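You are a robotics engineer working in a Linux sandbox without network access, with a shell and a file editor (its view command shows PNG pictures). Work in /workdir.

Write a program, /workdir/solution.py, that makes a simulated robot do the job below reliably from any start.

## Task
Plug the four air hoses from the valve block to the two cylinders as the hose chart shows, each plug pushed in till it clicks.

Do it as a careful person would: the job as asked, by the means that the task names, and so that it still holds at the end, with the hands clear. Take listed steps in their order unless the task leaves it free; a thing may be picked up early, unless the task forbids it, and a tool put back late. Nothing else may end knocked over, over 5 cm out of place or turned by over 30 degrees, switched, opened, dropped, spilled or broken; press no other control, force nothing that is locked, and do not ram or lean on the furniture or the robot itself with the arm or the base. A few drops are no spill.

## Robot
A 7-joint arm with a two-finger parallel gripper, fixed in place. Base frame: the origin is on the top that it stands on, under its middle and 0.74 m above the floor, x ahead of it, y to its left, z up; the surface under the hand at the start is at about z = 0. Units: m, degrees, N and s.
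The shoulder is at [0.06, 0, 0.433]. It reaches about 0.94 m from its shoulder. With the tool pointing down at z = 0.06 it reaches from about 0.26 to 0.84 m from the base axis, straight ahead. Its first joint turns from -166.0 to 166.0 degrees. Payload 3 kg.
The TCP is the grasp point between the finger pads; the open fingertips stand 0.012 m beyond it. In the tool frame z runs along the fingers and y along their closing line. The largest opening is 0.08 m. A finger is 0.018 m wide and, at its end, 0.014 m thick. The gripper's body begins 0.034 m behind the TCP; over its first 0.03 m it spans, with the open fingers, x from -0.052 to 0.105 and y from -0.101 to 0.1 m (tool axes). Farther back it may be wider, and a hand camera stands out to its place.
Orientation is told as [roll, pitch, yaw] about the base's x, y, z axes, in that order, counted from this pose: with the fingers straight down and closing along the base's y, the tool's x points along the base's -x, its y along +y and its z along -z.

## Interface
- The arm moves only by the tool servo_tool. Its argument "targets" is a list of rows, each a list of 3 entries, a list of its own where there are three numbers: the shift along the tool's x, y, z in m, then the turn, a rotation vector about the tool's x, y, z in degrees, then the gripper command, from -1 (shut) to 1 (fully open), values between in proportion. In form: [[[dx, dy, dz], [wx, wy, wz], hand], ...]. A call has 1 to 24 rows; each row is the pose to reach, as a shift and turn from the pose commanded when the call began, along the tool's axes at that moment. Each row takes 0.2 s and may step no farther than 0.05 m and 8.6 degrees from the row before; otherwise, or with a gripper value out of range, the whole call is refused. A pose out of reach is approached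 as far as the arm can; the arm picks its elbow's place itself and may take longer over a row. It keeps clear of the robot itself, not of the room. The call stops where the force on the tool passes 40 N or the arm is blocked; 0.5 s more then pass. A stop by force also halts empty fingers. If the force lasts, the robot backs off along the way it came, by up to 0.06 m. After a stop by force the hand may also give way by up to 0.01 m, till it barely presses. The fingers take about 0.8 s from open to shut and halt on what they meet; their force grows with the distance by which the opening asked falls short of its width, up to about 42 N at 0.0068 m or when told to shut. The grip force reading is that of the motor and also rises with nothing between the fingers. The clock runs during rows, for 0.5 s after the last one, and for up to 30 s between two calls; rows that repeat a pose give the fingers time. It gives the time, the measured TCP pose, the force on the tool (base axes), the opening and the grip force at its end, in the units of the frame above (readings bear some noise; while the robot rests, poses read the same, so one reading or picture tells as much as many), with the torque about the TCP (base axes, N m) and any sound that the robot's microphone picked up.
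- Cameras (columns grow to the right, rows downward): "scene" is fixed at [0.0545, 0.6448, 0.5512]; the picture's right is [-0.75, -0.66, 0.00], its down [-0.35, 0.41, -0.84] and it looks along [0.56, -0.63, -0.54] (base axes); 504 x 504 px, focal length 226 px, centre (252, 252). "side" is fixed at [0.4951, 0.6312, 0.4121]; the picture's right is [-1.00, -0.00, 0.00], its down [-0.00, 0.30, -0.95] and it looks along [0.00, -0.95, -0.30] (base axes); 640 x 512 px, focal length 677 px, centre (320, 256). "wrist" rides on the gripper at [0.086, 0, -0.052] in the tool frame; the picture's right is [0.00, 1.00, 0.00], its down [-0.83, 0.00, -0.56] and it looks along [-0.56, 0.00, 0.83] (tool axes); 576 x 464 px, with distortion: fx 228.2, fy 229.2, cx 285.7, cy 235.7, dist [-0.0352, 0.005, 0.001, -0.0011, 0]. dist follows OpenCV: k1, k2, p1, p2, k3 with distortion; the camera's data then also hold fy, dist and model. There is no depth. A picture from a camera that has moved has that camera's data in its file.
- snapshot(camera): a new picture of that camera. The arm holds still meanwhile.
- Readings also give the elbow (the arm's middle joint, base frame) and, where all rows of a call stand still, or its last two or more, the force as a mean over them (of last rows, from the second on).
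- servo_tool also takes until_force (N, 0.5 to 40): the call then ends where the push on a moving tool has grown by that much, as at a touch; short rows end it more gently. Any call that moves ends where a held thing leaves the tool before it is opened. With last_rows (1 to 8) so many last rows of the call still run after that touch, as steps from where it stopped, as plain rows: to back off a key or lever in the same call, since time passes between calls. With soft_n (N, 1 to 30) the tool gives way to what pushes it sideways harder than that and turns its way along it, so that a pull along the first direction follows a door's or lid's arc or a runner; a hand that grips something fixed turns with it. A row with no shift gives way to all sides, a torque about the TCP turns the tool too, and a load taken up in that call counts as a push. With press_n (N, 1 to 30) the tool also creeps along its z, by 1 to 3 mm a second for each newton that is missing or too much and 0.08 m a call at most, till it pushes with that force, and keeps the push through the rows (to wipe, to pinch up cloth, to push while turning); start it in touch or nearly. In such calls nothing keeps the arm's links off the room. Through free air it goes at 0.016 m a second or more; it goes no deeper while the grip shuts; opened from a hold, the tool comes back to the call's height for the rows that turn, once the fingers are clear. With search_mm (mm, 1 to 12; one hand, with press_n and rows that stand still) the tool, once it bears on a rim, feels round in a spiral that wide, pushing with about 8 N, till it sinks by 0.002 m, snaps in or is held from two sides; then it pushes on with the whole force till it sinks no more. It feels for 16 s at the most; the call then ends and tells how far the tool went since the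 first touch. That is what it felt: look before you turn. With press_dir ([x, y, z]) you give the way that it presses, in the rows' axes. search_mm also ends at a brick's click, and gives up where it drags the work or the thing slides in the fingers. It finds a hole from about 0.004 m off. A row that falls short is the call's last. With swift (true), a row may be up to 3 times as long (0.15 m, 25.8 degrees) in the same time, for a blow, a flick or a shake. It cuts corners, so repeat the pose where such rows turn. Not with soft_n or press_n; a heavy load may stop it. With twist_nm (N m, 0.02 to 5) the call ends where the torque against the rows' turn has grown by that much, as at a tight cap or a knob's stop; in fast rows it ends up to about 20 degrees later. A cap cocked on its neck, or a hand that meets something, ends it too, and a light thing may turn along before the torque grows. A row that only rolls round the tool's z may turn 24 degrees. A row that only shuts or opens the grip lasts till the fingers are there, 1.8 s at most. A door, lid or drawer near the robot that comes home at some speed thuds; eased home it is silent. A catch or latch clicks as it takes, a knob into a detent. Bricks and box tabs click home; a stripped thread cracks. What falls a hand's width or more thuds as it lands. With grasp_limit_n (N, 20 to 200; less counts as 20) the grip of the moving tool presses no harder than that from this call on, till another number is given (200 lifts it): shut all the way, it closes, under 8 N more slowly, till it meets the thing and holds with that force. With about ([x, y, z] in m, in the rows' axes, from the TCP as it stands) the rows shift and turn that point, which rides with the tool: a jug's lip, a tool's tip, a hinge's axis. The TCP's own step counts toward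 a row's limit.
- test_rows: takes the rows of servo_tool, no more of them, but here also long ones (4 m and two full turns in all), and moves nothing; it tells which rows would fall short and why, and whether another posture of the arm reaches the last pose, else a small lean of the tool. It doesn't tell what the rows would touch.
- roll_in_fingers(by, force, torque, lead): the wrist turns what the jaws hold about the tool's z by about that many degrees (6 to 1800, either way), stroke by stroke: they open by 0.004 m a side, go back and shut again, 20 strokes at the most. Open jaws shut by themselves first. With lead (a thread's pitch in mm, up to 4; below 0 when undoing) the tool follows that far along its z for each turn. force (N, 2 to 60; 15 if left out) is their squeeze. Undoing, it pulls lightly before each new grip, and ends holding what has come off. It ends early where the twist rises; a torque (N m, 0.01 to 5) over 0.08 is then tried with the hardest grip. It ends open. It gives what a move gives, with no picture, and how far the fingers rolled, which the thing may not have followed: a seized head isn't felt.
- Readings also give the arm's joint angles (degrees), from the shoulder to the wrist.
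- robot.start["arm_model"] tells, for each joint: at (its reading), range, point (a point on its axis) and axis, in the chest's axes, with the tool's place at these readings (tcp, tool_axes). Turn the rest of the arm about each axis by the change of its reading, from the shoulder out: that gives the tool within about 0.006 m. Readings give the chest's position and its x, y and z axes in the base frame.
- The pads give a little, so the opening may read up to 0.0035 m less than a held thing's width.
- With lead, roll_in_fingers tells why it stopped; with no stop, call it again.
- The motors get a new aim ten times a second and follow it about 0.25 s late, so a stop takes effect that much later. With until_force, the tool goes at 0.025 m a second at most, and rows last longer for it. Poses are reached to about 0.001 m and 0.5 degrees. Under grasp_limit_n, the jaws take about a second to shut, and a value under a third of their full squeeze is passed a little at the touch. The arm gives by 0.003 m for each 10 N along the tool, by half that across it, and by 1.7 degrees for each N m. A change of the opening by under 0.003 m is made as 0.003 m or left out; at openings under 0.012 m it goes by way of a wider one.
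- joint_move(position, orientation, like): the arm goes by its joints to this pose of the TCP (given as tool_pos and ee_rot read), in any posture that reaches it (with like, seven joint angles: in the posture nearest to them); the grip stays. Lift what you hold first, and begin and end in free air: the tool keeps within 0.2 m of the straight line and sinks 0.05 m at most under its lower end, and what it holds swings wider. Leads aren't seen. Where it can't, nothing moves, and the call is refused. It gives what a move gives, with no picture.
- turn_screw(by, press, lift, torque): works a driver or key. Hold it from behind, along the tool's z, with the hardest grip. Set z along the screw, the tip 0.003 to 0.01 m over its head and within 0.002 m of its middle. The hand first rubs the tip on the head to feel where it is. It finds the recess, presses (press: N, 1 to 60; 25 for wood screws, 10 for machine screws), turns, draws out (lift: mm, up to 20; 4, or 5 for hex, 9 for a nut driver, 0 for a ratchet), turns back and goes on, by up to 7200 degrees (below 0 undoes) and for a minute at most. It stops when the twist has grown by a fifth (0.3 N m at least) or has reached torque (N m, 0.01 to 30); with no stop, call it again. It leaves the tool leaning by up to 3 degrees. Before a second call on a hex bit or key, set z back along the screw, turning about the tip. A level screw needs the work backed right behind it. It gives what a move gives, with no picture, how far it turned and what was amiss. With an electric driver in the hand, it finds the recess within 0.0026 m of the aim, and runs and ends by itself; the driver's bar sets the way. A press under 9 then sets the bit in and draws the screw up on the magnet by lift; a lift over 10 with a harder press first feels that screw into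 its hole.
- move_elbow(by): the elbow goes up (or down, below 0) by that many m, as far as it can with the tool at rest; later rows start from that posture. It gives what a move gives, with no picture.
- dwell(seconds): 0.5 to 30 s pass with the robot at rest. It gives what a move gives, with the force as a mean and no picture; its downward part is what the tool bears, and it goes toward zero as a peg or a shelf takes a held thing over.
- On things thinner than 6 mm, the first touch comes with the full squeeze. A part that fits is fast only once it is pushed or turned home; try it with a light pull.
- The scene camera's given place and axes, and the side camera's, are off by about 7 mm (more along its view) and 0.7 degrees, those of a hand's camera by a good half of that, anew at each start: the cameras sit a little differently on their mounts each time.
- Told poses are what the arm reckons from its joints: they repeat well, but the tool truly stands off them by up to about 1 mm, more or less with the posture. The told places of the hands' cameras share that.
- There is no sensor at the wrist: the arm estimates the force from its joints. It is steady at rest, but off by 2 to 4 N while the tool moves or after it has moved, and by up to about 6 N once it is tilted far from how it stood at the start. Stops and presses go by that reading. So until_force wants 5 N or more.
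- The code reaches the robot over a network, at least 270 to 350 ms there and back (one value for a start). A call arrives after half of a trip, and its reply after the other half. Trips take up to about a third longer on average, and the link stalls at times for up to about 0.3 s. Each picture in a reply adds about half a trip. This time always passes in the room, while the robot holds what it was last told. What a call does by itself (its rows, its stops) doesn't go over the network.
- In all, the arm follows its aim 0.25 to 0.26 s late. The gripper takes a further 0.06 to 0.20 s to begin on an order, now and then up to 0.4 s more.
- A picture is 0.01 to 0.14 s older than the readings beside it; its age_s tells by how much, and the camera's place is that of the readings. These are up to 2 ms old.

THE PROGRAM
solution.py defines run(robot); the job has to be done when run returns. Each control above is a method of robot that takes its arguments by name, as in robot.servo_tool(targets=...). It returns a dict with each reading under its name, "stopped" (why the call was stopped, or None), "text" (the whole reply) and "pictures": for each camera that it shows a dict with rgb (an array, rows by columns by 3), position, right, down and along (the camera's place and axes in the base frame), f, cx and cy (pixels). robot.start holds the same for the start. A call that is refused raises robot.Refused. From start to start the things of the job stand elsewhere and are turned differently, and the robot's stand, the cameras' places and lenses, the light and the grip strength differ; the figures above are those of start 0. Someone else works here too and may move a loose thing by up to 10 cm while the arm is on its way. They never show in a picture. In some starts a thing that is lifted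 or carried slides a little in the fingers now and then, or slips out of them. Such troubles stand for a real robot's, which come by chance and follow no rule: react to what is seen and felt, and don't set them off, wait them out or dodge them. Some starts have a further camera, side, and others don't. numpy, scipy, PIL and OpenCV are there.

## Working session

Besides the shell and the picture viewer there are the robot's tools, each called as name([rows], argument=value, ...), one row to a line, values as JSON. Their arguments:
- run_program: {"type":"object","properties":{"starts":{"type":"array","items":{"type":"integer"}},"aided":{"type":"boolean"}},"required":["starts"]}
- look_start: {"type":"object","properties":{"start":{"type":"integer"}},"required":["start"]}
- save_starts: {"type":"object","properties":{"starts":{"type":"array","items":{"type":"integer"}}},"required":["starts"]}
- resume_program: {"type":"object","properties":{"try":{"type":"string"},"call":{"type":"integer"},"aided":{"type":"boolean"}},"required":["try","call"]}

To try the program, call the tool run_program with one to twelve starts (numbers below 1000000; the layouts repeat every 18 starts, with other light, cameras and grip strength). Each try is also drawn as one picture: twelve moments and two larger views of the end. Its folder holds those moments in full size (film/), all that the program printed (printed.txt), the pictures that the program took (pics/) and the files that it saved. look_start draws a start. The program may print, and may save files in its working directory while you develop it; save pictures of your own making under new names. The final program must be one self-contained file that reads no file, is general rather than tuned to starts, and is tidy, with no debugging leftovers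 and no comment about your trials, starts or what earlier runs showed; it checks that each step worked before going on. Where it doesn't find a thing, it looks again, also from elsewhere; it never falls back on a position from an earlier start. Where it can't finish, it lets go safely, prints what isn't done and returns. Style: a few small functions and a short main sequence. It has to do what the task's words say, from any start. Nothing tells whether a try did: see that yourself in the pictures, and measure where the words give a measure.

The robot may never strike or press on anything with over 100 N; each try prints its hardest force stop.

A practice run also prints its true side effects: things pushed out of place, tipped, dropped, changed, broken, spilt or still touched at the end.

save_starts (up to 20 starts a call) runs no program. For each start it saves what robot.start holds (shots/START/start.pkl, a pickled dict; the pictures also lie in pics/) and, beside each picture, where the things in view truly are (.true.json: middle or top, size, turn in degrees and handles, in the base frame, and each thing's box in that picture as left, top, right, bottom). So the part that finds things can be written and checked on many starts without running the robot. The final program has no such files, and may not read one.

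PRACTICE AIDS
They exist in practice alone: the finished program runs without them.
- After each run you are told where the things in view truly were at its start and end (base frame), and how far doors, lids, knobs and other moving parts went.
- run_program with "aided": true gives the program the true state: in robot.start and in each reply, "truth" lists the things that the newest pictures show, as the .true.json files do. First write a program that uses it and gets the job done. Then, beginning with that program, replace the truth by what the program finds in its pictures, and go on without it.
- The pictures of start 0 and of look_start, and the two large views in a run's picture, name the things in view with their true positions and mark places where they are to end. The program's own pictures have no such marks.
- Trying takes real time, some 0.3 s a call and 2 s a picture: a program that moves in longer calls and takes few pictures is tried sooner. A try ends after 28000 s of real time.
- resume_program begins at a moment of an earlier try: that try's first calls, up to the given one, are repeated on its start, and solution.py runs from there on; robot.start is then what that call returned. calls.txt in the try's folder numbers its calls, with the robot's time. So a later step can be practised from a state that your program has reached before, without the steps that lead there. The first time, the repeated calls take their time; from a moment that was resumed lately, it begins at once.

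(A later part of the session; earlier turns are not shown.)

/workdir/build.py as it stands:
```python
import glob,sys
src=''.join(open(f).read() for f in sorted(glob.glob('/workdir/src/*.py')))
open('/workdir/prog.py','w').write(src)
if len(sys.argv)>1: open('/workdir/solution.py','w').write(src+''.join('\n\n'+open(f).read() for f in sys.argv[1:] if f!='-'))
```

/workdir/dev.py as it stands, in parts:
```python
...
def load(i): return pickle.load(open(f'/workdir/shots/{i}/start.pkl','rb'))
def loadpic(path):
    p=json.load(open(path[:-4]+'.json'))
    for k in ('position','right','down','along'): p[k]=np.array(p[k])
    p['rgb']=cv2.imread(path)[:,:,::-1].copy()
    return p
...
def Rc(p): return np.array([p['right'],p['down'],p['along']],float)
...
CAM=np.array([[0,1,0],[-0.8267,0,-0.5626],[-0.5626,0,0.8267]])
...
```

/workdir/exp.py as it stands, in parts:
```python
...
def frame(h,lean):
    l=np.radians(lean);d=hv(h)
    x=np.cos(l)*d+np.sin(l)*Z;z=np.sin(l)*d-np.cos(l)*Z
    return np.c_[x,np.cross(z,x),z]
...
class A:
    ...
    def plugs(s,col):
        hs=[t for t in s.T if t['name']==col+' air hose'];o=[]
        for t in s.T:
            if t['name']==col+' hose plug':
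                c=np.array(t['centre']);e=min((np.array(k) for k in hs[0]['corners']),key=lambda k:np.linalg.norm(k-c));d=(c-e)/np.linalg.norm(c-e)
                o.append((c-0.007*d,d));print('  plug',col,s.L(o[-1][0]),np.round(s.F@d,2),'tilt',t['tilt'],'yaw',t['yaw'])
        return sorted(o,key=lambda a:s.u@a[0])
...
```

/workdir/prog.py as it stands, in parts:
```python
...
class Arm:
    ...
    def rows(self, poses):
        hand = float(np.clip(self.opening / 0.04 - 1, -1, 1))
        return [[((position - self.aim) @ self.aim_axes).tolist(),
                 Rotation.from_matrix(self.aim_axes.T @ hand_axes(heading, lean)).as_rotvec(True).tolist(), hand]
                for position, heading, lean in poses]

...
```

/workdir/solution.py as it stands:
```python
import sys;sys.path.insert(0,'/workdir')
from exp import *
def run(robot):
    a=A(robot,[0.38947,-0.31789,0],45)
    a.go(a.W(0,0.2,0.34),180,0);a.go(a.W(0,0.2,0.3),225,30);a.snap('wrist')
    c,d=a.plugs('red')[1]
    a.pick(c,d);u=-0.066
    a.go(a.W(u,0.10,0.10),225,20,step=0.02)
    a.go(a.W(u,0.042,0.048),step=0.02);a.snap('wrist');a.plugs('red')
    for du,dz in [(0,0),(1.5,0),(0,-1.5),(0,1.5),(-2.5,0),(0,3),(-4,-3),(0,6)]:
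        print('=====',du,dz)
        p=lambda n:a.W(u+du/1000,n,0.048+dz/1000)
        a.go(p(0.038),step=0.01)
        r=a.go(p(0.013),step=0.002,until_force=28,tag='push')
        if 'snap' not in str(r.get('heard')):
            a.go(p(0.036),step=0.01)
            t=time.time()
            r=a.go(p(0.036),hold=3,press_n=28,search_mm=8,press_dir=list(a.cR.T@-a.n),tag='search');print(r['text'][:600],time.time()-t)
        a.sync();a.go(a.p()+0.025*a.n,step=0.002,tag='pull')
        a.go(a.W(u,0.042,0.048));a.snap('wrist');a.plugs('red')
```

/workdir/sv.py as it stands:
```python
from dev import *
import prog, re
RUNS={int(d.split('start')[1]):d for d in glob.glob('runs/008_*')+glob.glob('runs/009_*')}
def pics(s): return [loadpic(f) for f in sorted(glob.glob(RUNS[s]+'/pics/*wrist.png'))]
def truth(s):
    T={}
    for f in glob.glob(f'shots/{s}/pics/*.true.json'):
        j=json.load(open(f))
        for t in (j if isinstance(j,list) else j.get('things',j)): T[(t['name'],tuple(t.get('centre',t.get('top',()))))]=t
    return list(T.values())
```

View /workdir/v/a.png

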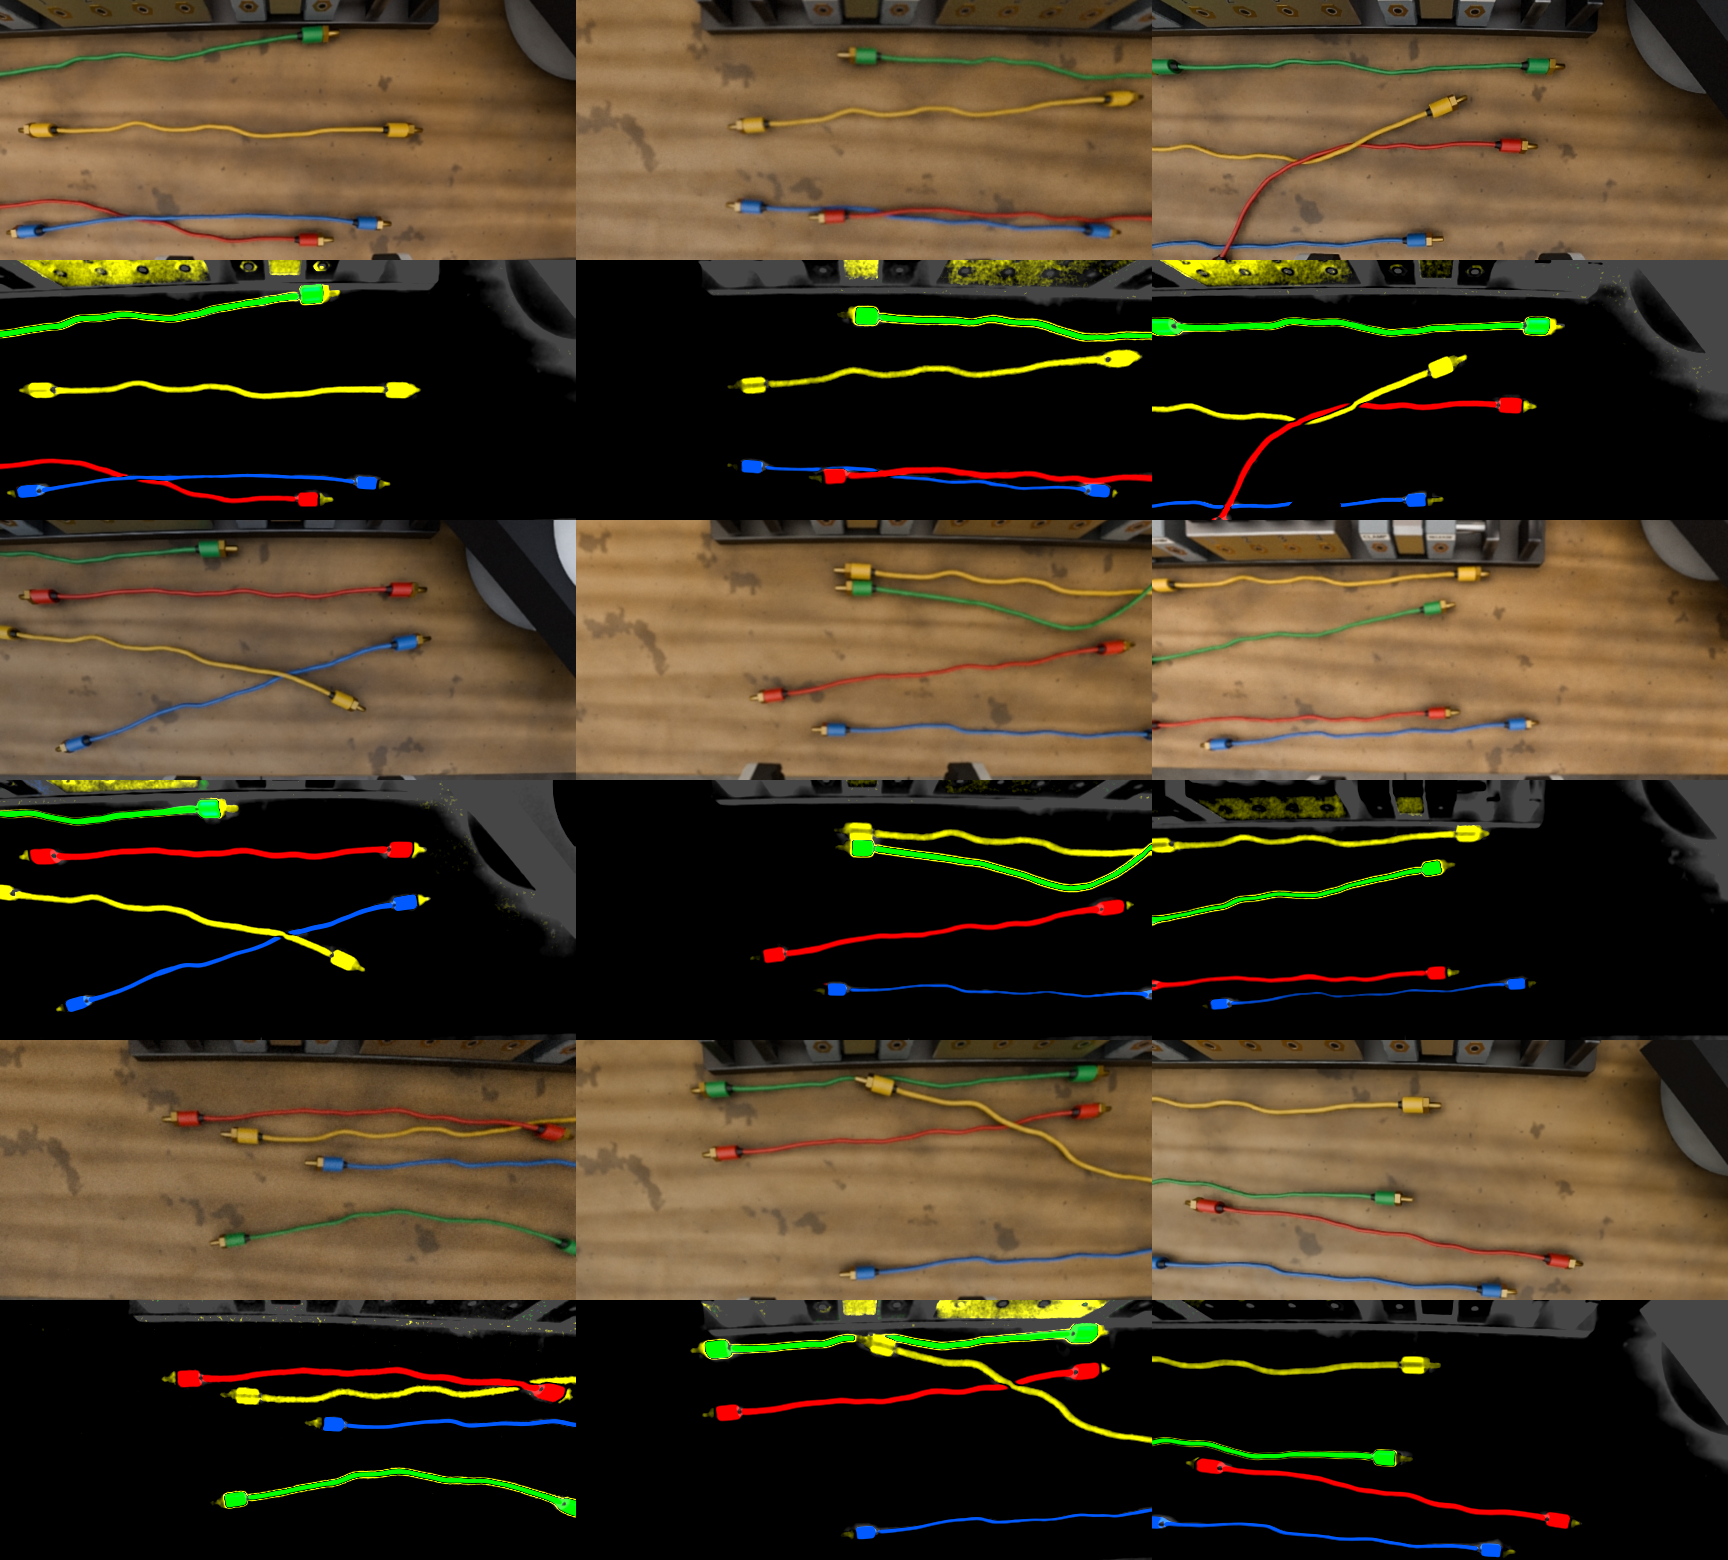

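```bash
cd /workdir && rm src/* && cat > src/a_base.py <<'E'
"""Plugs the four air hoses into the valve block and the cylinders as the hose chart shows.

Everything is found with the wrist camera. Lengths are in metres and angles in degrees.
Once the rail with the sockets is found, all places are in its frame: x out of the sockets,
y along them from left to right, z up from the bench. A hand pose is the array
(x, y, z, heading, lean): the TCP, the way that the camera's side faces, and the lean backwards.
"""
from dataclasses import dataclass, field
from itertools import combinations, product

import cv2
import numpy as np
from scipy.optimize import least_squares
from scipy.sparse import coo_matrix
from scipy.sparse.csgraph import dijkstra
from scipy.spatial.transform import Rotation

UP = np.array([0.0, 0.0, 1.0])
COLOURS = ("red", "yellow", "blue", "green")
INWARD = 180.0  # the heading into the sockets

# The parts' measures.
SOCKET_Y = np.array([-0.2075, -0.132, -0.066, -0.022, 0.022, 0.066, 0.132, 0.2075])
SOCKET_Z = 0.040
BLOCK_TOP, SOLENOID_TOP = 0.066, 0.090
SLEEVE_RADIUS = 0.008
SEATED_X = 0.0172  # of the middle of a plug's sleeve, once it is home
HOSE_SPAN = 0.40   # between the middles of a straight hose's sleeves


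class Trouble(Exception):
    """Something that the job cannot go on without is missing."""


# ---------------------------------------------------------------- geometry

def vector(x, y, z):
    return np.stack(np.broadcast_arrays(x, y, z), axis=-1).astype(float)


def toward(heading, pitch=0.0):
    heading, pitch = np.radians(heading), np.radians(pitch)
    return vector(np.cos(heading) * np.cos(pitch), np.sin(heading) * np.cos(pitch), np.sin(pitch))


def heading_of(direction):
    return np.degrees(np.arctan2(direction[..., 1], direction[..., 0]))


def nearest_turn(angle, centre):
    """The angle plus the whole turns that bring it closest to centre."""
    return centre + (angle - centre + 180) % 360 - 180


def length(vectors):
    return np.linalg.norm(vectors, axis=-1)


def unit(vectors):
    return vectors / (length(vectors)[..., None] + 1e-12)


def square_to(axis, vectors):
    """The part of the vectors that is at right angles to the axis."""
    return vectors - axis * np.sum(vectors * axis, axis=-1, keepdims=True)


def hand_axes(poses):
    """The tool's x, y and z axes as rows."""
    x, z = toward(poses[..., 3], poses[..., 4]), toward(poses[..., 3], poses[..., 4] - 90)
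    return np.stack([x, np.cross(z, x), z], axis=-2)


def shifted(pose, x=0.0, y=0.0, z=0.0):
    return pose + np.array([x, y, z, 0, 0])


def ramp(values, low, high):
    return np.clip((values - low) / (high - low), 0, 1)


def climb(score, start, steps, rounds=20):
    """Hill climbing with shrinking steps; score rates many rows of parameters at once."""
    moves = np.array(list(product(*[(0, -step, step) if step else (0,) for step in steps])))
    best, scale = np.array(start, float), 1.0
    for _ in range(rounds):
        scores = score(best + scale * moves)
        best = best + scale * moves[scores.argmax()]
        if scores.argmax() == 0:
            scale /= 2
        if scale < 0.06:
            break
    return best, scores.max()


@dataclass
class Frame:
    """An upright frame, given in an outer one."""
    origin: np.ndarray
    facing: float

    @property
    def axes(self):
        return np.array([toward(self.facing), toward(self.facing + 90), UP])

    def outer(self, points):
        return self.origin + np.asarray(points) @ self.axes

    def inner(self, points):
        return (np.asarray(points) - self.origin) @ self.axes.T

    def moved(self, x, y, turn):
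        return Frame(self.outer([x, y, 0]), self.facing + turn)


# ---------------------------------------------------------------- pictures

class View:
    """A picture from the wrist camera, placed in a frame."""

    def __init__(self, picture, frame, mount, tcp, tool, opening):
        self.rgb = np.asarray(picture["rgb"])
        self.told_place = frame.inner(picture["position"])
        self.told_axes = unit(np.array([picture[k] for k in ("right", "down", "along")])) @ frame.axes.T
        self.lens = np.array([[picture["f"], 0, picture["cx"]],
                              [0, picture.get("fy", picture["f"]), picture["cy"]], [0, 0, 1]])
        self.dist = np.array(picture.get("dist", [0] * 5), float)
        self.remount(mount)
        self.free = self.free_of_hand(tcp, tool, opening / 2)
        self.maps = colour_maps(self.rgb, self.free)

    def remount(self, mount):
        """Corrects the told camera pose by a shift and a turn in the camera's own axes."""
        self.place = self.told_place + mount[:3] @ self.told_axes
        self.axes = Rotation.from_rotvec(mount[3:]).as_matrix() @ self.told_axes

    def project(self, points):
        local = np.float32((points - self.place) @ self.axes.T)
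        depth = np.maximum(local[..., 2], 1e-3)
        x, y = np.clip(local[..., 0] / depth, -2, 2), np.clip(local[..., 1] / depth, -2, 2)
        k1, k2, p1, p2, k3 = np.float32(self.dist)
        r2 = x * x + y * y
        gain = 1 + r2 * (k1 + r2 * (k2 + r2 * k3))
        bent = np.stack([x * gain + 2 * p1 * x * y + p2 * (r2 + 2 * x * x),
                         y * gain + 2 * p2 * x * y + p1 * (r2 + 2 * y * y)], axis=-1)
        return np.float32(bent * np.diag(self.lens)[:2] + self.lens[:2, 2])

    def rays(self, pixels):
        """The directions to the pixels, in the camera's axes."""
        flat = cv2.undistortPoints(np.float64(pixels).reshape(-1, 1, 2), self.lens, self.dist)[:, 0]
        return unit(vector(flat[:, 0], flat[:, 1], 1))

    def sample(self, names, points):
        """The named colour maps' values at points (rows x columns x 3), a layer for each name."""
        pixels = self.project(points)
        return np.array([cv2.remap(self.maps[name], pixels, None, cv2.INTER_LINEAR) for name in names])

    def free_of_hand(self, tcp, tool, half):
        free = np.ones(self.rgb.shape[:2], np.uint8)
        tip = [(-0.002, 0.014), (0.015, 0.014), (-0.002, -0.009), (0.02, -0.009)]
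        root = [(0.002, -0.007), (0.02, -0.007), (0.002, -0.036), (0.034, -0.036)]
        for side, outline in product((-1, 1), (tip, root)):
            corners = np.array([(x, side * (half + y), z) for x in (-0.012, 0.012) for y, z in outline])
            cv2.fillConvexPoly(free, cv2.convexHull(np.int32(self.project(tcp + corners @ tool))), 0)
        free[int(self.project(tcp + np.array([0.02, 0, -0.031]) @ tool)[1]):] = 0
        return free


def colour_maps(rgb, free):
    """How much each pixel looks like each hose colour, like wood, brass, steel or something black."""
    image = cv2.GaussianBlur(np.float32(rgb), (0, 0), 0.7)
    red, green, blue = cv2.split(image)
    bright = image.max(axis=2)
    warmth = (red - blue) / (bright + 10)
    hue = (green - blue) / np.maximum(red - blue, 1)
    woody = (warmth > 0.25) & (hue > 0.35) & (hue < 0.68) & (free > 0)
    wood_hue, wood_bright = (np.median(hue[woody]), np.median(bright[woody])) if woody.any() else (0.53, 150)
    scale = bright + 0.08 * wood_bright
    off_wood = (green - blue - wood_hue * (red - blue)) / scale
    maps = {"red": ramp(-off_wood, 0.07, 0.25) * ramp((red - green) / scale, 0.2, 0.35),
            "yellow": ramp(off_wood, 0.02, 0.09) * ramp((red - blue) / scale, 0.25, 0.4)
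            * ramp((red - green) / scale, 0.0, 0.08),
            "blue": ramp((blue - red) / scale, 0.08, 0.35),
            "green": ramp((green - np.maximum(red, blue)) / scale, 0.04, 0.3),
            "wood": ramp(warmth, 0.15, 0.28) * ramp(abs(off_wood), 0.09, 0.04),
            "steel": ramp(warmth, 0.17, 0.05) * ramp(bright / wood_bright, 0.45, 0.7),
            "black": ramp(bright / wood_bright, 0.6, 0.35),
            "brass": warmth,
            "bright": bright / wood_bright,
            "seen": np.ones_like(bright)}
    maps["yellow"] *= 1 - cv2.dilate(maps["green"], np.ones((5, 5)))  # green on wood has a yellow fringe
    return {name: np.float32(values * free) for name, values in maps.items()}


def peaks(image, count, radius, least):
    """The (row, column) of the highest local maxima."""
    top = (image == cv2.dilate(image, np.ones((2 * radius + 1,) * 2))) & (image > least)
    found = []
    for spot in np.argwhere(top)[np.argsort(-image[top])]:
        if len(found) < count and all(abs(spot - other).max() > radius for other in found):
            found.append(spot)
    return found
E
cat > src/c_rail.py <<'E'


# ---------------------------------------------------------------- the rail, the camera's mount and the chart

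def rail_marks():
    """Places on and around the rail, with the colour map that they should show and its weight."""
    def both_sides(xs, ys, z):
        return np.array([(x, side * y, z) for x, y, side in product(xs, ys, (-1, 1))])
    return [("steel", 0.375, both_sides((-0.01, -0.04), (0.123, 0.141, 0.1985, 0.2165), BLOCK_TOP)),
            ("black", 0.25, both_sides((-0.021, -0.04), (0.016, 0.028, 0.06, 0.072), SOLENOID_TOP)),
            ("black", 0.125, both_sides((-0.02, -0.04), (0.265, 0.29, 0.315), 0.03)),
            ("wood", 0.25, both_sides((0.03, 0.06, -0.125), (0.04, 0.13, 0.21, 0.3), 0.0))]


def search_rail(view, cell=0.006, span=0.9):
    """The best pose of the rail out of all places and turns on the bench, and its match (0 to 1)."""
    steps = np.arange(-span, span, cell)
    floor = vector(view.place[0] + steps[:, None], view.place[1] + steps, 0)
    pad, size = int(0.36 / cell), len(steps)
    layers = [(np.pad(view.sample([name], floor + marks[0, 2] * UP)[0], pad) * weight / len(marks), marks)
              for name, weight, marks in rail_marks()]
    best = (None, -1)
    for facing in np.arange(0, 360, 1.5):
        total = np.zeros((size, size), np.float32)
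        for layer, marks in layers:
            for row, column, _ in np.int32(np.round(marks @ Frame(0, facing).axes / cell)) + pad:
                total += layer[row:row + size, column:column + size]
        if total.max() > best[1]:
            best = (Frame(floor.reshape(-1, 3)[total.argmax()], facing), total.max())
    return best


def facing_the_hoses(view, rail):
    """The rail looks much the same from behind: its front is where the hoses lie."""
    def hose_share(frame):
        area = frame.outer(vector(np.arange(0.01, 0.28, 0.002)[:, None], np.arange(-0.3, 0.3, 0.002), 0.003))
        wood, *hoses = view.sample(["wood", "red", "blue", "green"], area)
        return np.sum(sum(hoses) * (cv2.blur(wood, (15, 15)) > 0.5))
    return max(rail, rail.moved(-0.055, 0, 180), key=hose_share)


def calibrate(views):
    """The correction of the camera's mount that makes the rays to the same specks meet."""
    sift, matcher, pairs = cv2.SIFT_create(contrastThreshold=0.015), cv2.BFMatcher(), []
    found = [sift.detectAndCompute(cv2.cvtColor(view.rgb, cv2.COLOR_RGB2GRAY),
                                   cv2.erode(view.free, np.ones((15, 15)))) for view in views]
    for i, j in combinations([k for k, (specks, _) in enumerate(found) if len(specks) > 10], 2):
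        good = [a for a, b in matcher.knnMatch(found[i][1], found[j][1], k=2) if a.distance < 0.75 * b.distance]
        if len(good) > 3:
            pairs.append((views[i], views[i].rays([found[i][0][match.queryIdx].pt for match in good]),
                          views[j], views[j].rays([found[j][0][match.trainIdx].pt for match in good])))

    def misses(mount):
        for view in views:
            view.remount(mount)
        parts = [mount / 0.01]
        for first, a, second, b in pairs:
            a, b, base = a @ first.axes, b @ second.axes, unit(second.place - first.place)
            spread = np.linalg.norm(np.cross([a, b], base), axis=(0, 2)) + 1e-6
            parts.append(first.lens[0, 0] * (np.cross(a, b) @ base) / spread)
        return np.concatenate(parts)

    mount = np.zeros(6)
    for pixels in (3, 1, 0.5):
        mount = least_squares(misses, mount, loss="cauchy", f_scale=pixels, x_scale=0.01).x
    for view in views:
        view.remount(mount)
    return mount


def socket_match(views, moves):
    """How well dark holes in brass rings show at the sockets, for each move (x, y, turn) of the rail."""
    circle = toward(90, np.arange(0, 360, 45))
    rings = np.concatenate([radius * circle for radius in (0.001, 0.002, 0.0035, 0.0045, 0.0062, 0.0075, 0.011)])
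    weights = np.repeat([[0, 0, -1, 0, 1, 1, -1], [-1, -1, 0, 1, 1, 0, 0]], len(circle), axis=1) / 16
    scores = []
    for view, y in product(views, SOCKET_Y):
        if abs(view.place[1] - y) < 0.2:
            holes = vector(moves[:, 0], moves[:, 1], SOCKET_Z) + y * toward(90 + moves[:, 2])
            scores.append(np.einsum("mpk,mk->p", view.sample(["brass", "bright"], holes[:, None] + rings), weights))
    return np.mean(scores, axis=0)


def fit_sockets(views):
    """The move (x, y, turn) that sets the rail's frame exactly on its sockets, and how well they match."""
    steps = np.arange(-0.021, 0.0211, 0.0015)
    moves = np.array(list(product(steps, steps, np.arange(-4, 4.1, 0.4))))
    return climb(lambda rows: socket_match(views, rows), moves[socket_match(views, moves).argmax()],
                 (0.001, 0.001, 0.25))


def read_chart(view):
    """The sockets' colours from left to right, from the chart's row of eight dots; None if unclear."""
    on_card = cv2.blur(view.maps["steel"], (21, 21)) > 0.4
    dots = [(colour, spot[::-1]) for colour in COLOURS
            for spot in peaks(cv2.GaussianBlur(view.maps[colour], (0, 0), 2) * on_card, 6, 8, 0.12)]
    if len(dots) < 8:
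        return None
    rays = view.rays([pixel for _, pixel in dots])
    for first, second in combinations(rays, 2):
        in_line = np.flatnonzero(abs(rays @ unit(np.cross(first, second))) < 0.012)
        row = [dots[k][0] for k in sorted(in_line, key=lambda k: rays[k, 0])]
        if len(row) == 8 and set(row[2:6]) == set(row[:2] + row[6:]) == set(COLOURS):
            return row
    return None
E
cat > src/d_plugs.py <<'E'


# ---------------------------------------------------------------- plugs and hoses

CELL = 0.002
BENCH = vector(np.arange(-0.06, 0.42, CELL)[:, None], np.arange(-0.5, 0.5, CELL), 0)


def cells(points):
    """The row and column of the bench's grid that lie under the points."""
    index = np.int32(np.round((points[..., :2] - BENCH[0, 0, :2]) / CELL))
    return tuple(np.clip(index[..., k], 0, BENCH.shape[k] - 1) for k in (0, 1))


@dataclass(eq=False)
class Plug:
    colour: str
    pose: np.ndarray  # the middle of the sleeve, then the nipple's heading and pitch
    match: float = 0.0
    socket: int = None

    def at(self, along, across=0.0):
        return plug_points(self.pose, along, across)


def plug_points(poses, along, across=0.0):
    """Places along and beside the axes of plugs."""
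    along, across = (np.asarray(a, float)[..., None] for a in np.broadcast_arrays(along, across))
    poses = poses[..., None, :] if along.ndim > 1 else poses
    return poses[..., :3] + along * toward(poses[..., 3], poses[..., 4]) + across * toward(poses[..., 3] + 90)


def plug_marks(colour):
    """Spots on and beside a plug (along, across, toward the camera) with weights for its colour and for black."""
    def ring(alongs, radius, angles):
        return [(a, radius * np.sin(t), radius * np.cos(t)) for a, t in product(alongs, np.radians(angles))]
    sleeve = (-0.0105, -0.007, -0.002, 0.003, 0.007, 0.0105)
    parts = [(ring(sleeve, 0.008, (-55, -28, 0, 28, 55)), 1.0, 0.0),
             (ring(sleeve, 0.0105, (-90, 90)), -0.7, 0.0),
             (ring((-0.0155,), 0.005, (-35, 0, 35)), -0.1, 0.15),
             (ring((-0.017, -0.021), 0.0075, (-90, 90)), -0.2, 0.0),
             (ring((-0.021, -0.025, -0.029), 0.003, (0,)), 0.15, -0.05),
             (ring((0.014, 0.017), 0.008, (-30, 0, 30)), 0.0 if colour == "yellow" else -0.2, -0.1),
             (ring((0.024, 0.028), 0.0065, (-90, 90)) + ring((0.037, 0.042), 0.002, (0,)), -0.15, 0.0)]
    marks = np.array([(*spot, own / len(spots), black / len(spots)) for spots, own, black in parts for spot in spots])
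    return marks[:, :3], marks[:, 3:].T


def plug_match(views, colour, poses):
    """How well a plug of the colour shows at each pose, in the mean over the views (about 1 at best)."""
    spots, weights = plug_marks(colour)
    axis, scores = toward(poses[:, 3], poses[:, 4]), []
    for view in views:
        facing = unit(square_to(axis, view.place - poses[:, :3]))
        points = poses[:, None, :3] + spots @ np.stack([axis, np.cross(axis, facing), facing], axis=1)
        scores.append(np.einsum("mpk,mk->p", view.sample([colour, "black"], points), weights))
    return np.mean(scores, axis=0)


def views_of(views, point):
    """The views that show the point and what is round it, and not from too flat an angle."""
    around = point + 0.016 * toward(np.arange(0, 360, 45))[None]
    clear = [view for view in views if view.sample(["seen"], around).mean() > 0.85]
    return sorted(clear, key=lambda view: -unit(view.place - point)[2])[:2]


def fit_plug(views, colour, centre, headings):
    """The plug that best matches the views near centre."""
    views = views_of(views, centre)
    if not views:
        return Plug(colour, np.append(centre, [0, 0]))

    def score(poses):
        lifted = poses[:, 2] - SLEEVE_RADIUS
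        return plug_match(views, colour, poses) - abs(lifted) - 20 * np.maximum(-lifted, 0) - abs(poses[:, 4]) / 700

    starts = np.array([(*(centre + along * toward(heading)), heading, 0)
                       for heading, along in product(headings, (-0.006, -0.003, 0, 0.003, 0.006))])
    stereo = len(views) > 1
    pose, _ = climb(score, starts[score(starts).argmax()], (0.002, 0.002, 0.002 * stereo, 6, 8 * stereo))
    return Plug(colour, pose, plug_match(views, colour, pose[None])[0])


def find_plugs(views):
    """Up to two plugs of each colour, from thick spots of that colour on which the views agree."""
    heights, disc = np.arange(SLEEVE_RADIUS, 0.075, 0.008), cv2.getStructuringElement(cv2.MORPH_ELLIPSE, (7, 7))
    thick = []
    for z in heights:
        layers = np.array([view.sample(COLOURS + ("seen",), BENCH + z * UP) for view in views])
        agreed = layers[:, :4].sum(axis=0) / np.maximum(layers[:, 4].sum(axis=0), 1 + (z > 0.01))
        thick.append([cv2.filter2D(layer, -1, disc / disc.sum()) - z for layer in agreed])
    found = {}
    for colour, stack in zip(COLOURS, np.swapaxes(thick, 0, 1)):
        spots = [BENCH[row, column] + heights[stack[:, row, column].argmax()] * UP
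                 for row, column in peaks(stack.max(axis=0), 8, 8, 0.5)]
        fits = [fit_plug(views, colour, spot, np.arange(0, 360, 10)) for spot in spots]
        found[colour] = []
        for plug in sorted(fits, key=lambda fit: -fit.match):
            apart = all(length(plug.at(0) - other.at(0)) > 0.02 for other in found[colour])
            if plug.match > 0.45 and apart and len(found[colour]) < 2:
                found[colour].append(plug)
    return found
E
cat > dv.py <<'E'
from sv import *
import pickle
P=prog
cal=pickle.load(open('/workdir/cal.pkl','rb'))
BASE=P.Frame(np.zeros(3),0.)
def rail(s): return P.Frame(cal[s][1],cal[s][2])
def mkview(p,frame,mount,opening=0.08):
    if isinstance(p,str): p=loadpic(p)
    tool=(Rc(p).T@CAM).T;tcp=p['position']-np.array([0.0863,0,-0.0515])@tool
    return P.View(p,frame,mount,frame.inner(tcp),tool@frame.axes.T,opening)
def views(s,ks=None,frame=None): return [mkview(p,frame or rail(s),cal[s][0]) for k,p in enumerate(pics(s)) if ks is None or k in ks]
def rgbat(v,X): return cv2.remap(v.rgb*v.free[...,None],v.project(X),None,cv2.INTER_CUBIC)
def true_plugs(T,frame):
    o=[]
    for t in T:
        if t['name'].endswith('hose plug'):
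            col=t['name'].split()[0];hs=[h for h in T if h['name']==col+' air hose']
            c=np.array(t['centre'])
            if not hs: continue
            e=min((np.array(k) for k in hs[0]['corners']),key=lambda k:np.linalg.norm(k-c));d=P.unit(c-e)
            d2=d@frame.axes.T
            o.append((col,np.array([*frame.inner(c-0.007*d),P.heading_of(d2),np.degrees(np.arcsin(d2[2]))])))
    return o
def mm(p): return '[%6.1f %6.1f %5.1f %4.0f %3.0f]'%(*(p[:3]*1000),p[3],p[4])
E
cat > t8.py <<'E'
from dv import *
import time,sys
for s in sorted(RUNS):
    V=views(s,(2,8,9));t=time.time();F=P.find_plugs(V);t=time.time()-t
    T=true_plugs(truth(s),rail(s));o=[]
    for c in P.COLOURS:
        if len(F[c])<2: o.append('MISSING '+c)
        for p in F[c]:
            tt=[q for k,q in T if k==c and P.length(q[:3]-p.pose[:3])<0.05]
            if not tt: o.append('%s? %.2f %s'%(c[0],p.match,mm(p.pose)));continue
            e=p.pose-tt[0];e[3]=P.nearest_turn(e[3],0);al=e[:3]@P.toward(p.pose[3]);ac=e[:3]@P.toward(p.pose[3]+90)
            o.append('%s %.2f %.0f,%.0f,%.0f,%.0f,%.0f'%(c[0],p.match,al*1e3,ac*1e3,e[2]*1e3,e[3],e[4]))
    print(s,'%.1fs'%t,' | '.join(o))
E
python3 build.py; python3 t8.py
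```

```text
1 0.7s r 1.14 -1,-1,0,1,-6 | r 1.07 -3,1,0,-3,-7 | y 1.13 -0,0,0,-0,0 | y 1.05 0,-1,0,-3,8 | b 1.19 -1,-0,0,2,0 | b 1.18 -3,0,0,-3,-9 | g 1.26 -1,0,0,-3,-4 | g 1.13 -2,1,0,0,-2
2 0.6s r 1.09 -1,-2,-0,1,-2 | r 1.03 -3,1,0,-4,-8 | y 1.03 -1,-1,1,-0,-6 | y 1.01 -0,1,0,-1,8 | b 1.19 -1,-2,0,2,-6 | b 1.04 -2,0,0,-1,0 | g 1.19 -1,-1,0,-4,-3 | g 1.18 -2,-0,0,0,-4
3 0.7s r 1.19 -1,-1,0,-1,-2 | r 1.16 -2,-1,0,-2,-3 | y 1.21 -0,-0,1,0,0 | y 1.15 0,-1,0,-2,4 | b 1.18 -0,0,0,0,0 | b 1.14 -2,-1,-1,-2,0 | g 1.25 -0,0,0,-1,0 | g 1.24 -2,-2,0,1,-3
4 0.7s r 1.20 -2,-1,0,2,-3 | r 1.18 -1,0,0,-2,3 | y 1.09 1,-0,0,-1,8 | y 1.08 -3,-1,0,-2,-4 | b 1.22 -3,-1,0,1,-5 | b 1.14 -0,1,0,1,10 | g 1.22 -2,-0,0,-1,-2 | g 1.21 -1,-0,0,-0,4
5 0.8s r 1.16 -1,-0,0,2,-4 | r 1.13 1,-0,0,1,6 | y 1.15 0,0,0,-1,0 | y 1.11 0,-0,2,-4,10 | b 1.14 -0,-1,0,-0,4 | b 1.13 -2,-0,-0,-2,-3 | g 1.22 -2,0,0,-1,-4 | g 1.17 -1,1,0,-2,2
6 0.6s r 1.15 -2,1,0,-2,-5 | r 1.13 1,0,0,2,0 | y 1.07 1,-0,0,-2,0 | y 0.79 -4,0,1,180,0 | b 1.22 -2,0,0,5,-6 | b 1.17 -2,1,0,-1,0 | g 1.23 -1,1,0,-2,-3 | g 1.20 -2,0,0,1,0
7 0.6s r 1.14 -3,1,0,-1,-4 | r 1.06 0,0,0,2,10 | y 0.97 0,-0,-0,-1,3 | y 0.57 4,10,0,-45,0 | b 1.20 -2,1,0,-1,-3 | b 1.12 1,-0,0,-1,9 | g 1.21 -1,1,0,-1,-6 | g 1.16 -1,-0,0,-3,8
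8 0.5s r 1.11 -2,-0,0,-2,-7 | r 1.02 -1,-0,0,-0,14 | y 1.05 -0,-0,0,-5,-4 | y 0.76 -3,1,1,-179,0 | b 1.16 -2,-0,0,1,-10 | b 1.12 -3,0,0,-2,-10 | g 1.19 -1,0,0,-5,-6 | g 0.92 -3,1,-6,-3,-48
9 0.7s r 1.16 -2,1,0,-2,-1 | r 1.06 1,-1,1,-1,6 | y 1.13 -1,0,0,2,0 | y 1.10 -0,-0,1,-1,-2 | b 1.21 -3,0,0,-2,-5 | b 1.14 -1,-1,0,2,-4 | g 1.24 -3,1,0,0,-3 | g 1.23 0,0,0,-0,0
10 0.8s r 1.14 -0,0,0,-2,8 | r 1.14 -1,1,0,0,-4 | y 1.15 -0,-1,0,-2,0 | y 1.13 -0,1,1,-0,0 | b 1.18 -2,1,0,-4,-6 | b 1.17 -1,0,0,1,0 | g 1.23 -3,1,0,-3,-4 | g 1.19 -0,0,-0,2,3
11 0.5s r 1.07 -2,-2,-0,3,-10 | r 1.00 -3,1,0,-3,-5 | y 1.02 -0,-1,0,1,0 | y 0.66 -9,3,0,-158,-23 | b 1.16 -3,1,0,-3,-7 | b 1.10 -3,-2,0,2,-14 | g 1.16 -2,-2,0,-1,-7 | g 1.12 -2,1,0,1,-4
12 0.6s r 1.15 -2,0,0,0,-4 | r 1.08 -0,-0,-0,1,10 | y 1.09 -1,-1,0,-1,5 | y 1.06 0,1,0,3,0 | b 1.21 -3,1,0,3,-6 | b 1.16 0,-0,0,1,12 | g 1.19 -1,0,0,1,-7 | g 1.19 -3,-0,0,-1,-7
13 0.7s r 1.17 -0,1,0,-0,0 | r 1.16 -2,-1,0,-1,-2 | y 1.20 0,2,2,-2,2 | y 1.17 -0,-1,0,-2,6 | b 1.23 -3,-1,0,-2,-4 | b 1.22 0,1,0,-0,0 | g 1.23 -0,-1,-0,-1,7 | g 1.20 -1,1,1,-3,-2
14 0.6s r 1.18 -1,-0,0,-1,-3 | r 1.08 -0,0,0,0,12 | y 1.00 -2,0,0,-0,-1 | y 0.99 1,-1,0,-1,0 | b 1.21 -3,-0,0,-6,-5 | b 1.15 -1,-1,0,1,0 | g 1.24 -1,-1,0,-3,-4 | g 1.21 -2,1,0,2,0
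15 0.6s r 1.17 -2,-0,0,1,-2 | r 1.08 -1,1,0,-1,4 | y 1.09 -0,1,1,1,3 | y 1.08 -0,-1,-0,2,3 | b 1.22 -2,1,0,-4,-3 | b 1.18 -1,-1,0,4,-7 | g 1.24 -2,1,0,0,-2 | g 1.22 1,-1,0,0,6
16 0.6s r 1.16 -2,0,0,-3,-4 | r 1.03 -0,-1,0,0,4 | y 1.07 -0,-0,0,2,0 | y? 0.64 [ -13.4   25.2   8.0  103 -14] | b 1.18 -3,-0,0,-6,-8 | b 1.15 -2,-1,0,3,-8 | g 1.22 -2,0,-0,-1,-4 | g 1.14 -1,-0,0,-1,2
17 0.6s r 1.14 -2,2,0,-1,-2 | r 1.11 -1,-1,0,0,4 | y 1.06 0,0,0,1,0 | y 1.05 -2,0,0,-1,-1 | b 1.20 -2,1,0,-3,-2 | b 1.20 -2,-0,0,3,-4 | g 1.23 -3,-0,0,-1,-4 | g 1.19 -0,0,0,-2,8
19 0.8s r 1.17 -0,-1,0,1,-5 | r 1.13 -2,1,0,-2,0 | y 1.16 1,1,0,0,2 | y 0.80 7,1,10,179,6 | b 1.22 -3,0,-0,-2,-4 | b 1.19 -1,-0,0,3,-4 | g 1.24 -0,1,0,-3,-5 | g 1.14 -2,1,0,-0,0
```

```bash
cd /workdir && python3 - <<'E'
s=open('src/d_plugs.py').read()
a=s.index('def fit_plug');b=s.index('def find_plugs')
s=s[:a]+'''def fit_plug(views, colour, centre):
    """The plug that best matches the views near centre."""
    views = views_of(views, centre)
    if not views:
        return Plug(colour, np.append(centre, [0, 0]))

    def score(poses):
        sunk = np.maximum(SLEEVE_RADIUS + 0.012 * abs(np.sin(np.radians(poses[:, 4]))) - poses[:, 2], 0)
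        return plug_match(views, colour, poses) - poses[:, 2] - 30 * sunk

    stereo = len(views) > 1
    places = [centre, vector(*centre[:2], SLEEVE_RADIUS)]
    starts = np.array([(*(place + along * toward(heading, pitch)), heading, pitch)
                       for place, heading, along in product(places, range(0, 360, 12), (-0.008, -0.004, 0, 0.004))
                       for pitch in ((0, -35, 35) if place[2] > 0.02 else (0,))])
    scores = score(starts)
    first = starts[scores.argmax()]
    reverse = starts[np.argmax(scores - 9 * (toward(starts[:, 3]) @ toward(first[3]) > 0))]
    pose, _ = max((climb(score, start, (0.002, 0.002, 0.002 * stereo, 6, 8 * stereo)) for start in (first, reverse)),
                  key=lambda fit: fit[1])
    return Plug(colour, pose, plug_match(views, colour, pose[None])[0])


'''+s[b:]
s=s.replace("fit_plug(views, colour, spot, np.arange(0, 360, 10))","fit_plug(views, colour, spot)")
s=s.replace("cv2.filter2D(layer, -1, disc / disc.sum()) - z for layer in agreed]","cv2.filter2D(layer, -1, disc / disc.sum()) - cv2.blur(layer, (17, 17)) - z for layer in agreed]")
s=s.replace("peaks(stack.max(axis=0), 8, 8, 0.5)","peaks(stack.max(axis=0), 10, 6, 0.25)")
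open('src/d_plugs.py','w').write(s)
E
python3 build.py; python3 t8.py
```

```text
1 1.8s r 1.14 -2,-1,1,1,-6 | r 1.04 0,2,5,7,23 | y 1.13 0,0,0,0,0 | y 1.05 -1,-1,5,-5,22 | b 1.19 -1,-1,1,3,-3 | b 1.16 -4,0,1,-2,-6 | g 1.25 -1,1,0,-3,-2 | g 1.13 -2,1,0,-2,0
2 1.8s r 1.06 0,-2,2,-2,16 | r 1.02 -3,1,1,-4,-6 | y 1.03 -2,-1,2,-0,-6 | y 1.00 0,-0,3,-3,15 | b 1.19 -2,-2,2,2,-8 | b 1.03 -1,1,2,1,12 | g 1.18 -1,-1,0,-4,-0 | g 1.17 -2,-0,1,0,-3
3 1.7s r 1.19 -1,-1,1,0,-4 | r 1.15 -2,-1,0,-2,0 | y 1.13 -1,-1,0,1,0 | y 0.93 -17,0,26,-1,-5 | b 1.18 -0,0,0,1,0 | b 1.13 -2,-0,0,-2,0 | g 1.25 -0,0,-0,-1,0 | g 1.23 -2,-2,1,1,-2
4 1.8s r 1.17 -1,0,0,-2,5 | r 1.12 -0,-1,8,-6,42 | y 1.08 0,0,0,0,1 | y 1.08 -4,-0,1,-2,-5 | b 1.17 -9,-2,9,2,-8 | b 1.11 0,1,1,1,6 | g 1.22 -3,0,1,-2,-3 | g 1.20 -1,-0,0,-1,0
5 1.9s r 1.16 -2,-0,1,2,-3 | r 1.12 0,-0,0,-0,1 | y 1.15 1,0,1,-0,4 | y 1.11 0,-1,6,-6,25 | b 1.13 -0,-1,1,-0,6 | b 1.13 -3,-0,1,-3,-4 | g 1.22 -3,0,1,-2,-4 | g 1.16 -1,1,0,-1,0
6 1.7s r 1.13 1,0,0,2,0 | r 1.08 -0,3,7,10,37 | y 1.11 -1,-0,0,-0,2 | y 0.66 31,-10,0,-160,0 | b 1.17 -2,1,0,-2,0 | b 1.12 1,-2,8,-9,40 | g 1.20 -2,0,0,1,0 | g 1.12 1,2,9,10,50
7 1.7s r 1.13 -4,1,1,-1,-4 | r 1.05 -0,1,0,0,1 | y 0.99 -1,-0,2,-1,8 | y 0.97 1,-0,1,0,6 | b 1.20 -3,1,1,-1,-3 | b 1.10 -0,-0,0,1,0 | g 1.21 -2,1,1,-1,-4 | g 1.15 -1,-0,2,-2,11
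8 1.5s r 1.11 -2,0,1,-2,-6 | r 0.99 -2,-0,0,1,0 | y 1.05 0,-0,0,-3,-2 | y 1.02 -1,-1,1,0,4 | b 1.14 -2,-1,2,1,-8 | b 1.09 -4,1,2,-3,-11 | g 1.18 -0,1,0,-3,0 | g 0.92 -2,1,-6,-2,-44
9 1.7s r 1.15 -2,1,0,-2,-2 | r 1.06 1,-1,1,-1,6 | y 1.12 -1,0,0,1,0 | y 1.10 -0,-0,1,-2,-4 | b 1.20 -4,0,2,-2,-8 | b 1.14 0,-1,0,1,-0 | g 1.23 0,0,0,-1,0 | g 1.13 -2,-2,10,-17,53
10 1.8s r 1.14 -2,0,1,1,-5 | r 1.12 -1,-0,0,-2,0 | y 1.15 -0,-1,1,-2,3 | y 1.13 1,2,2,2,8 | b 1.17 -1,0,0,1,0 | b 1.10 0,2,8,8,40 | g 1.23 -4,1,1,-3,-5 | g 1.19 -0,0,-0,1,2
11 1.4s r 1.01 -0,-3,7,-3,38 | r 1.00 -2,1,-0,-2,0 | y 1.02 -0,-1,0,1,0 | y 0.90 0,-1,5,-13,22 | b 1.14 -3,1,1,-3,-3 | b 1.07 -3,-3,3,2,-14 | g 1.11 -1,1,0,0,0 | g 1.09 -0,-0,7,6,36
12 1.7s r 1.07 -0,-0,-0,2,4 | r 1.06 0,3,8,15,40 | y 1.09 -1,-1,2,-2,10 | y 1.06 0,1,-0,3,0 | b 1.20 -4,0,1,3,-6 | b 1.13 0,-0,1,-0,6 | g 1.18 -1,-0,1,1,-4 | g 1.18 -2,-0,0,-1,0
13 1.7s r 1.17 -0,1,0,0,0 | r 1.10 -1,0,3,3,14 | y 1.20 -1,3,5,-3,-1 | y 1.16 -0,-1,1,-2,3 | b 1.22 -3,-1,1,-2,-6 | b 1.22 0,1,-0,0,0 | g 1.20 -1,1,0,-2,-2 | g 1.20 -0,-1,1,-1,4
14 1.8s r 1.18 -2,-0,1,-1,-4 | r 1.05 -2,1,0,0,0 | y 1.00 -2,0,-0,-0,0 | y 0.99 1,-1,0,-1,0 | b 1.20 -4,-0,1,-6,-6 | b 1.15 -1,-1,0,1,0 | g 1.23 -1,-0,1,-3,-3 | g 1.21 -2,1,-0,1,0
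15 1.7s r 1.17 -2,-0,1,1,-3 | r 1.08 -1,1,2,-1,10 | y 1.08 -1,-1,1,2,-2 | y 0.86 -11,-5,29,-7,25 | b 1.21 -2,1,1,-4,-3 | b 1.17 -1,-1,1,3,-3 | g 1.24 -3,1,1,-0,-2 | g 1.21 0,-1,0,-3,0
16 1.8s r 1.16 -3,0,1,-5,-5 | r 1.03 -1,-1,0,2,0 | y 1.07 0,-1,7,-3,34 | y 0.98 1,1,1,0,9 | b 1.16 -2,-0,0,-4,-1 | b 1.13 -1,-1,0,2,-1 | g 1.22 -3,1,1,-2,-5 | g 1.13 -1,-0,0,-0,1
17 1.8s r 1.14 -3,2,2,-2,-4 | r 1.10 -1,-0,1,0,4 | y 1.06 0,0,0,0,0 | y 0.64 -9,-3,6,-65,-22 | b 1.15 0,-2,5,-5,24 | b 1.11 0,2,5,5,26 | g 1.22 -3,-0,1,-1,-4 | g 1.17 -1,0,0,-1,0
19 1.8s r 1.13 -3,1,0,-2,0 | r 1.12 1,-1,6,-3,28 | y 1.18 -4,-1,3,-1,3 | y 1.17 1,1,2,1,8 | b 1.21 -4,0,2,-2,-7 | b 1.18 -0,-0,0,2,0 | g 1.17 1,2,4,5,19 | g 1.13 -2,1,0,-1,1
```

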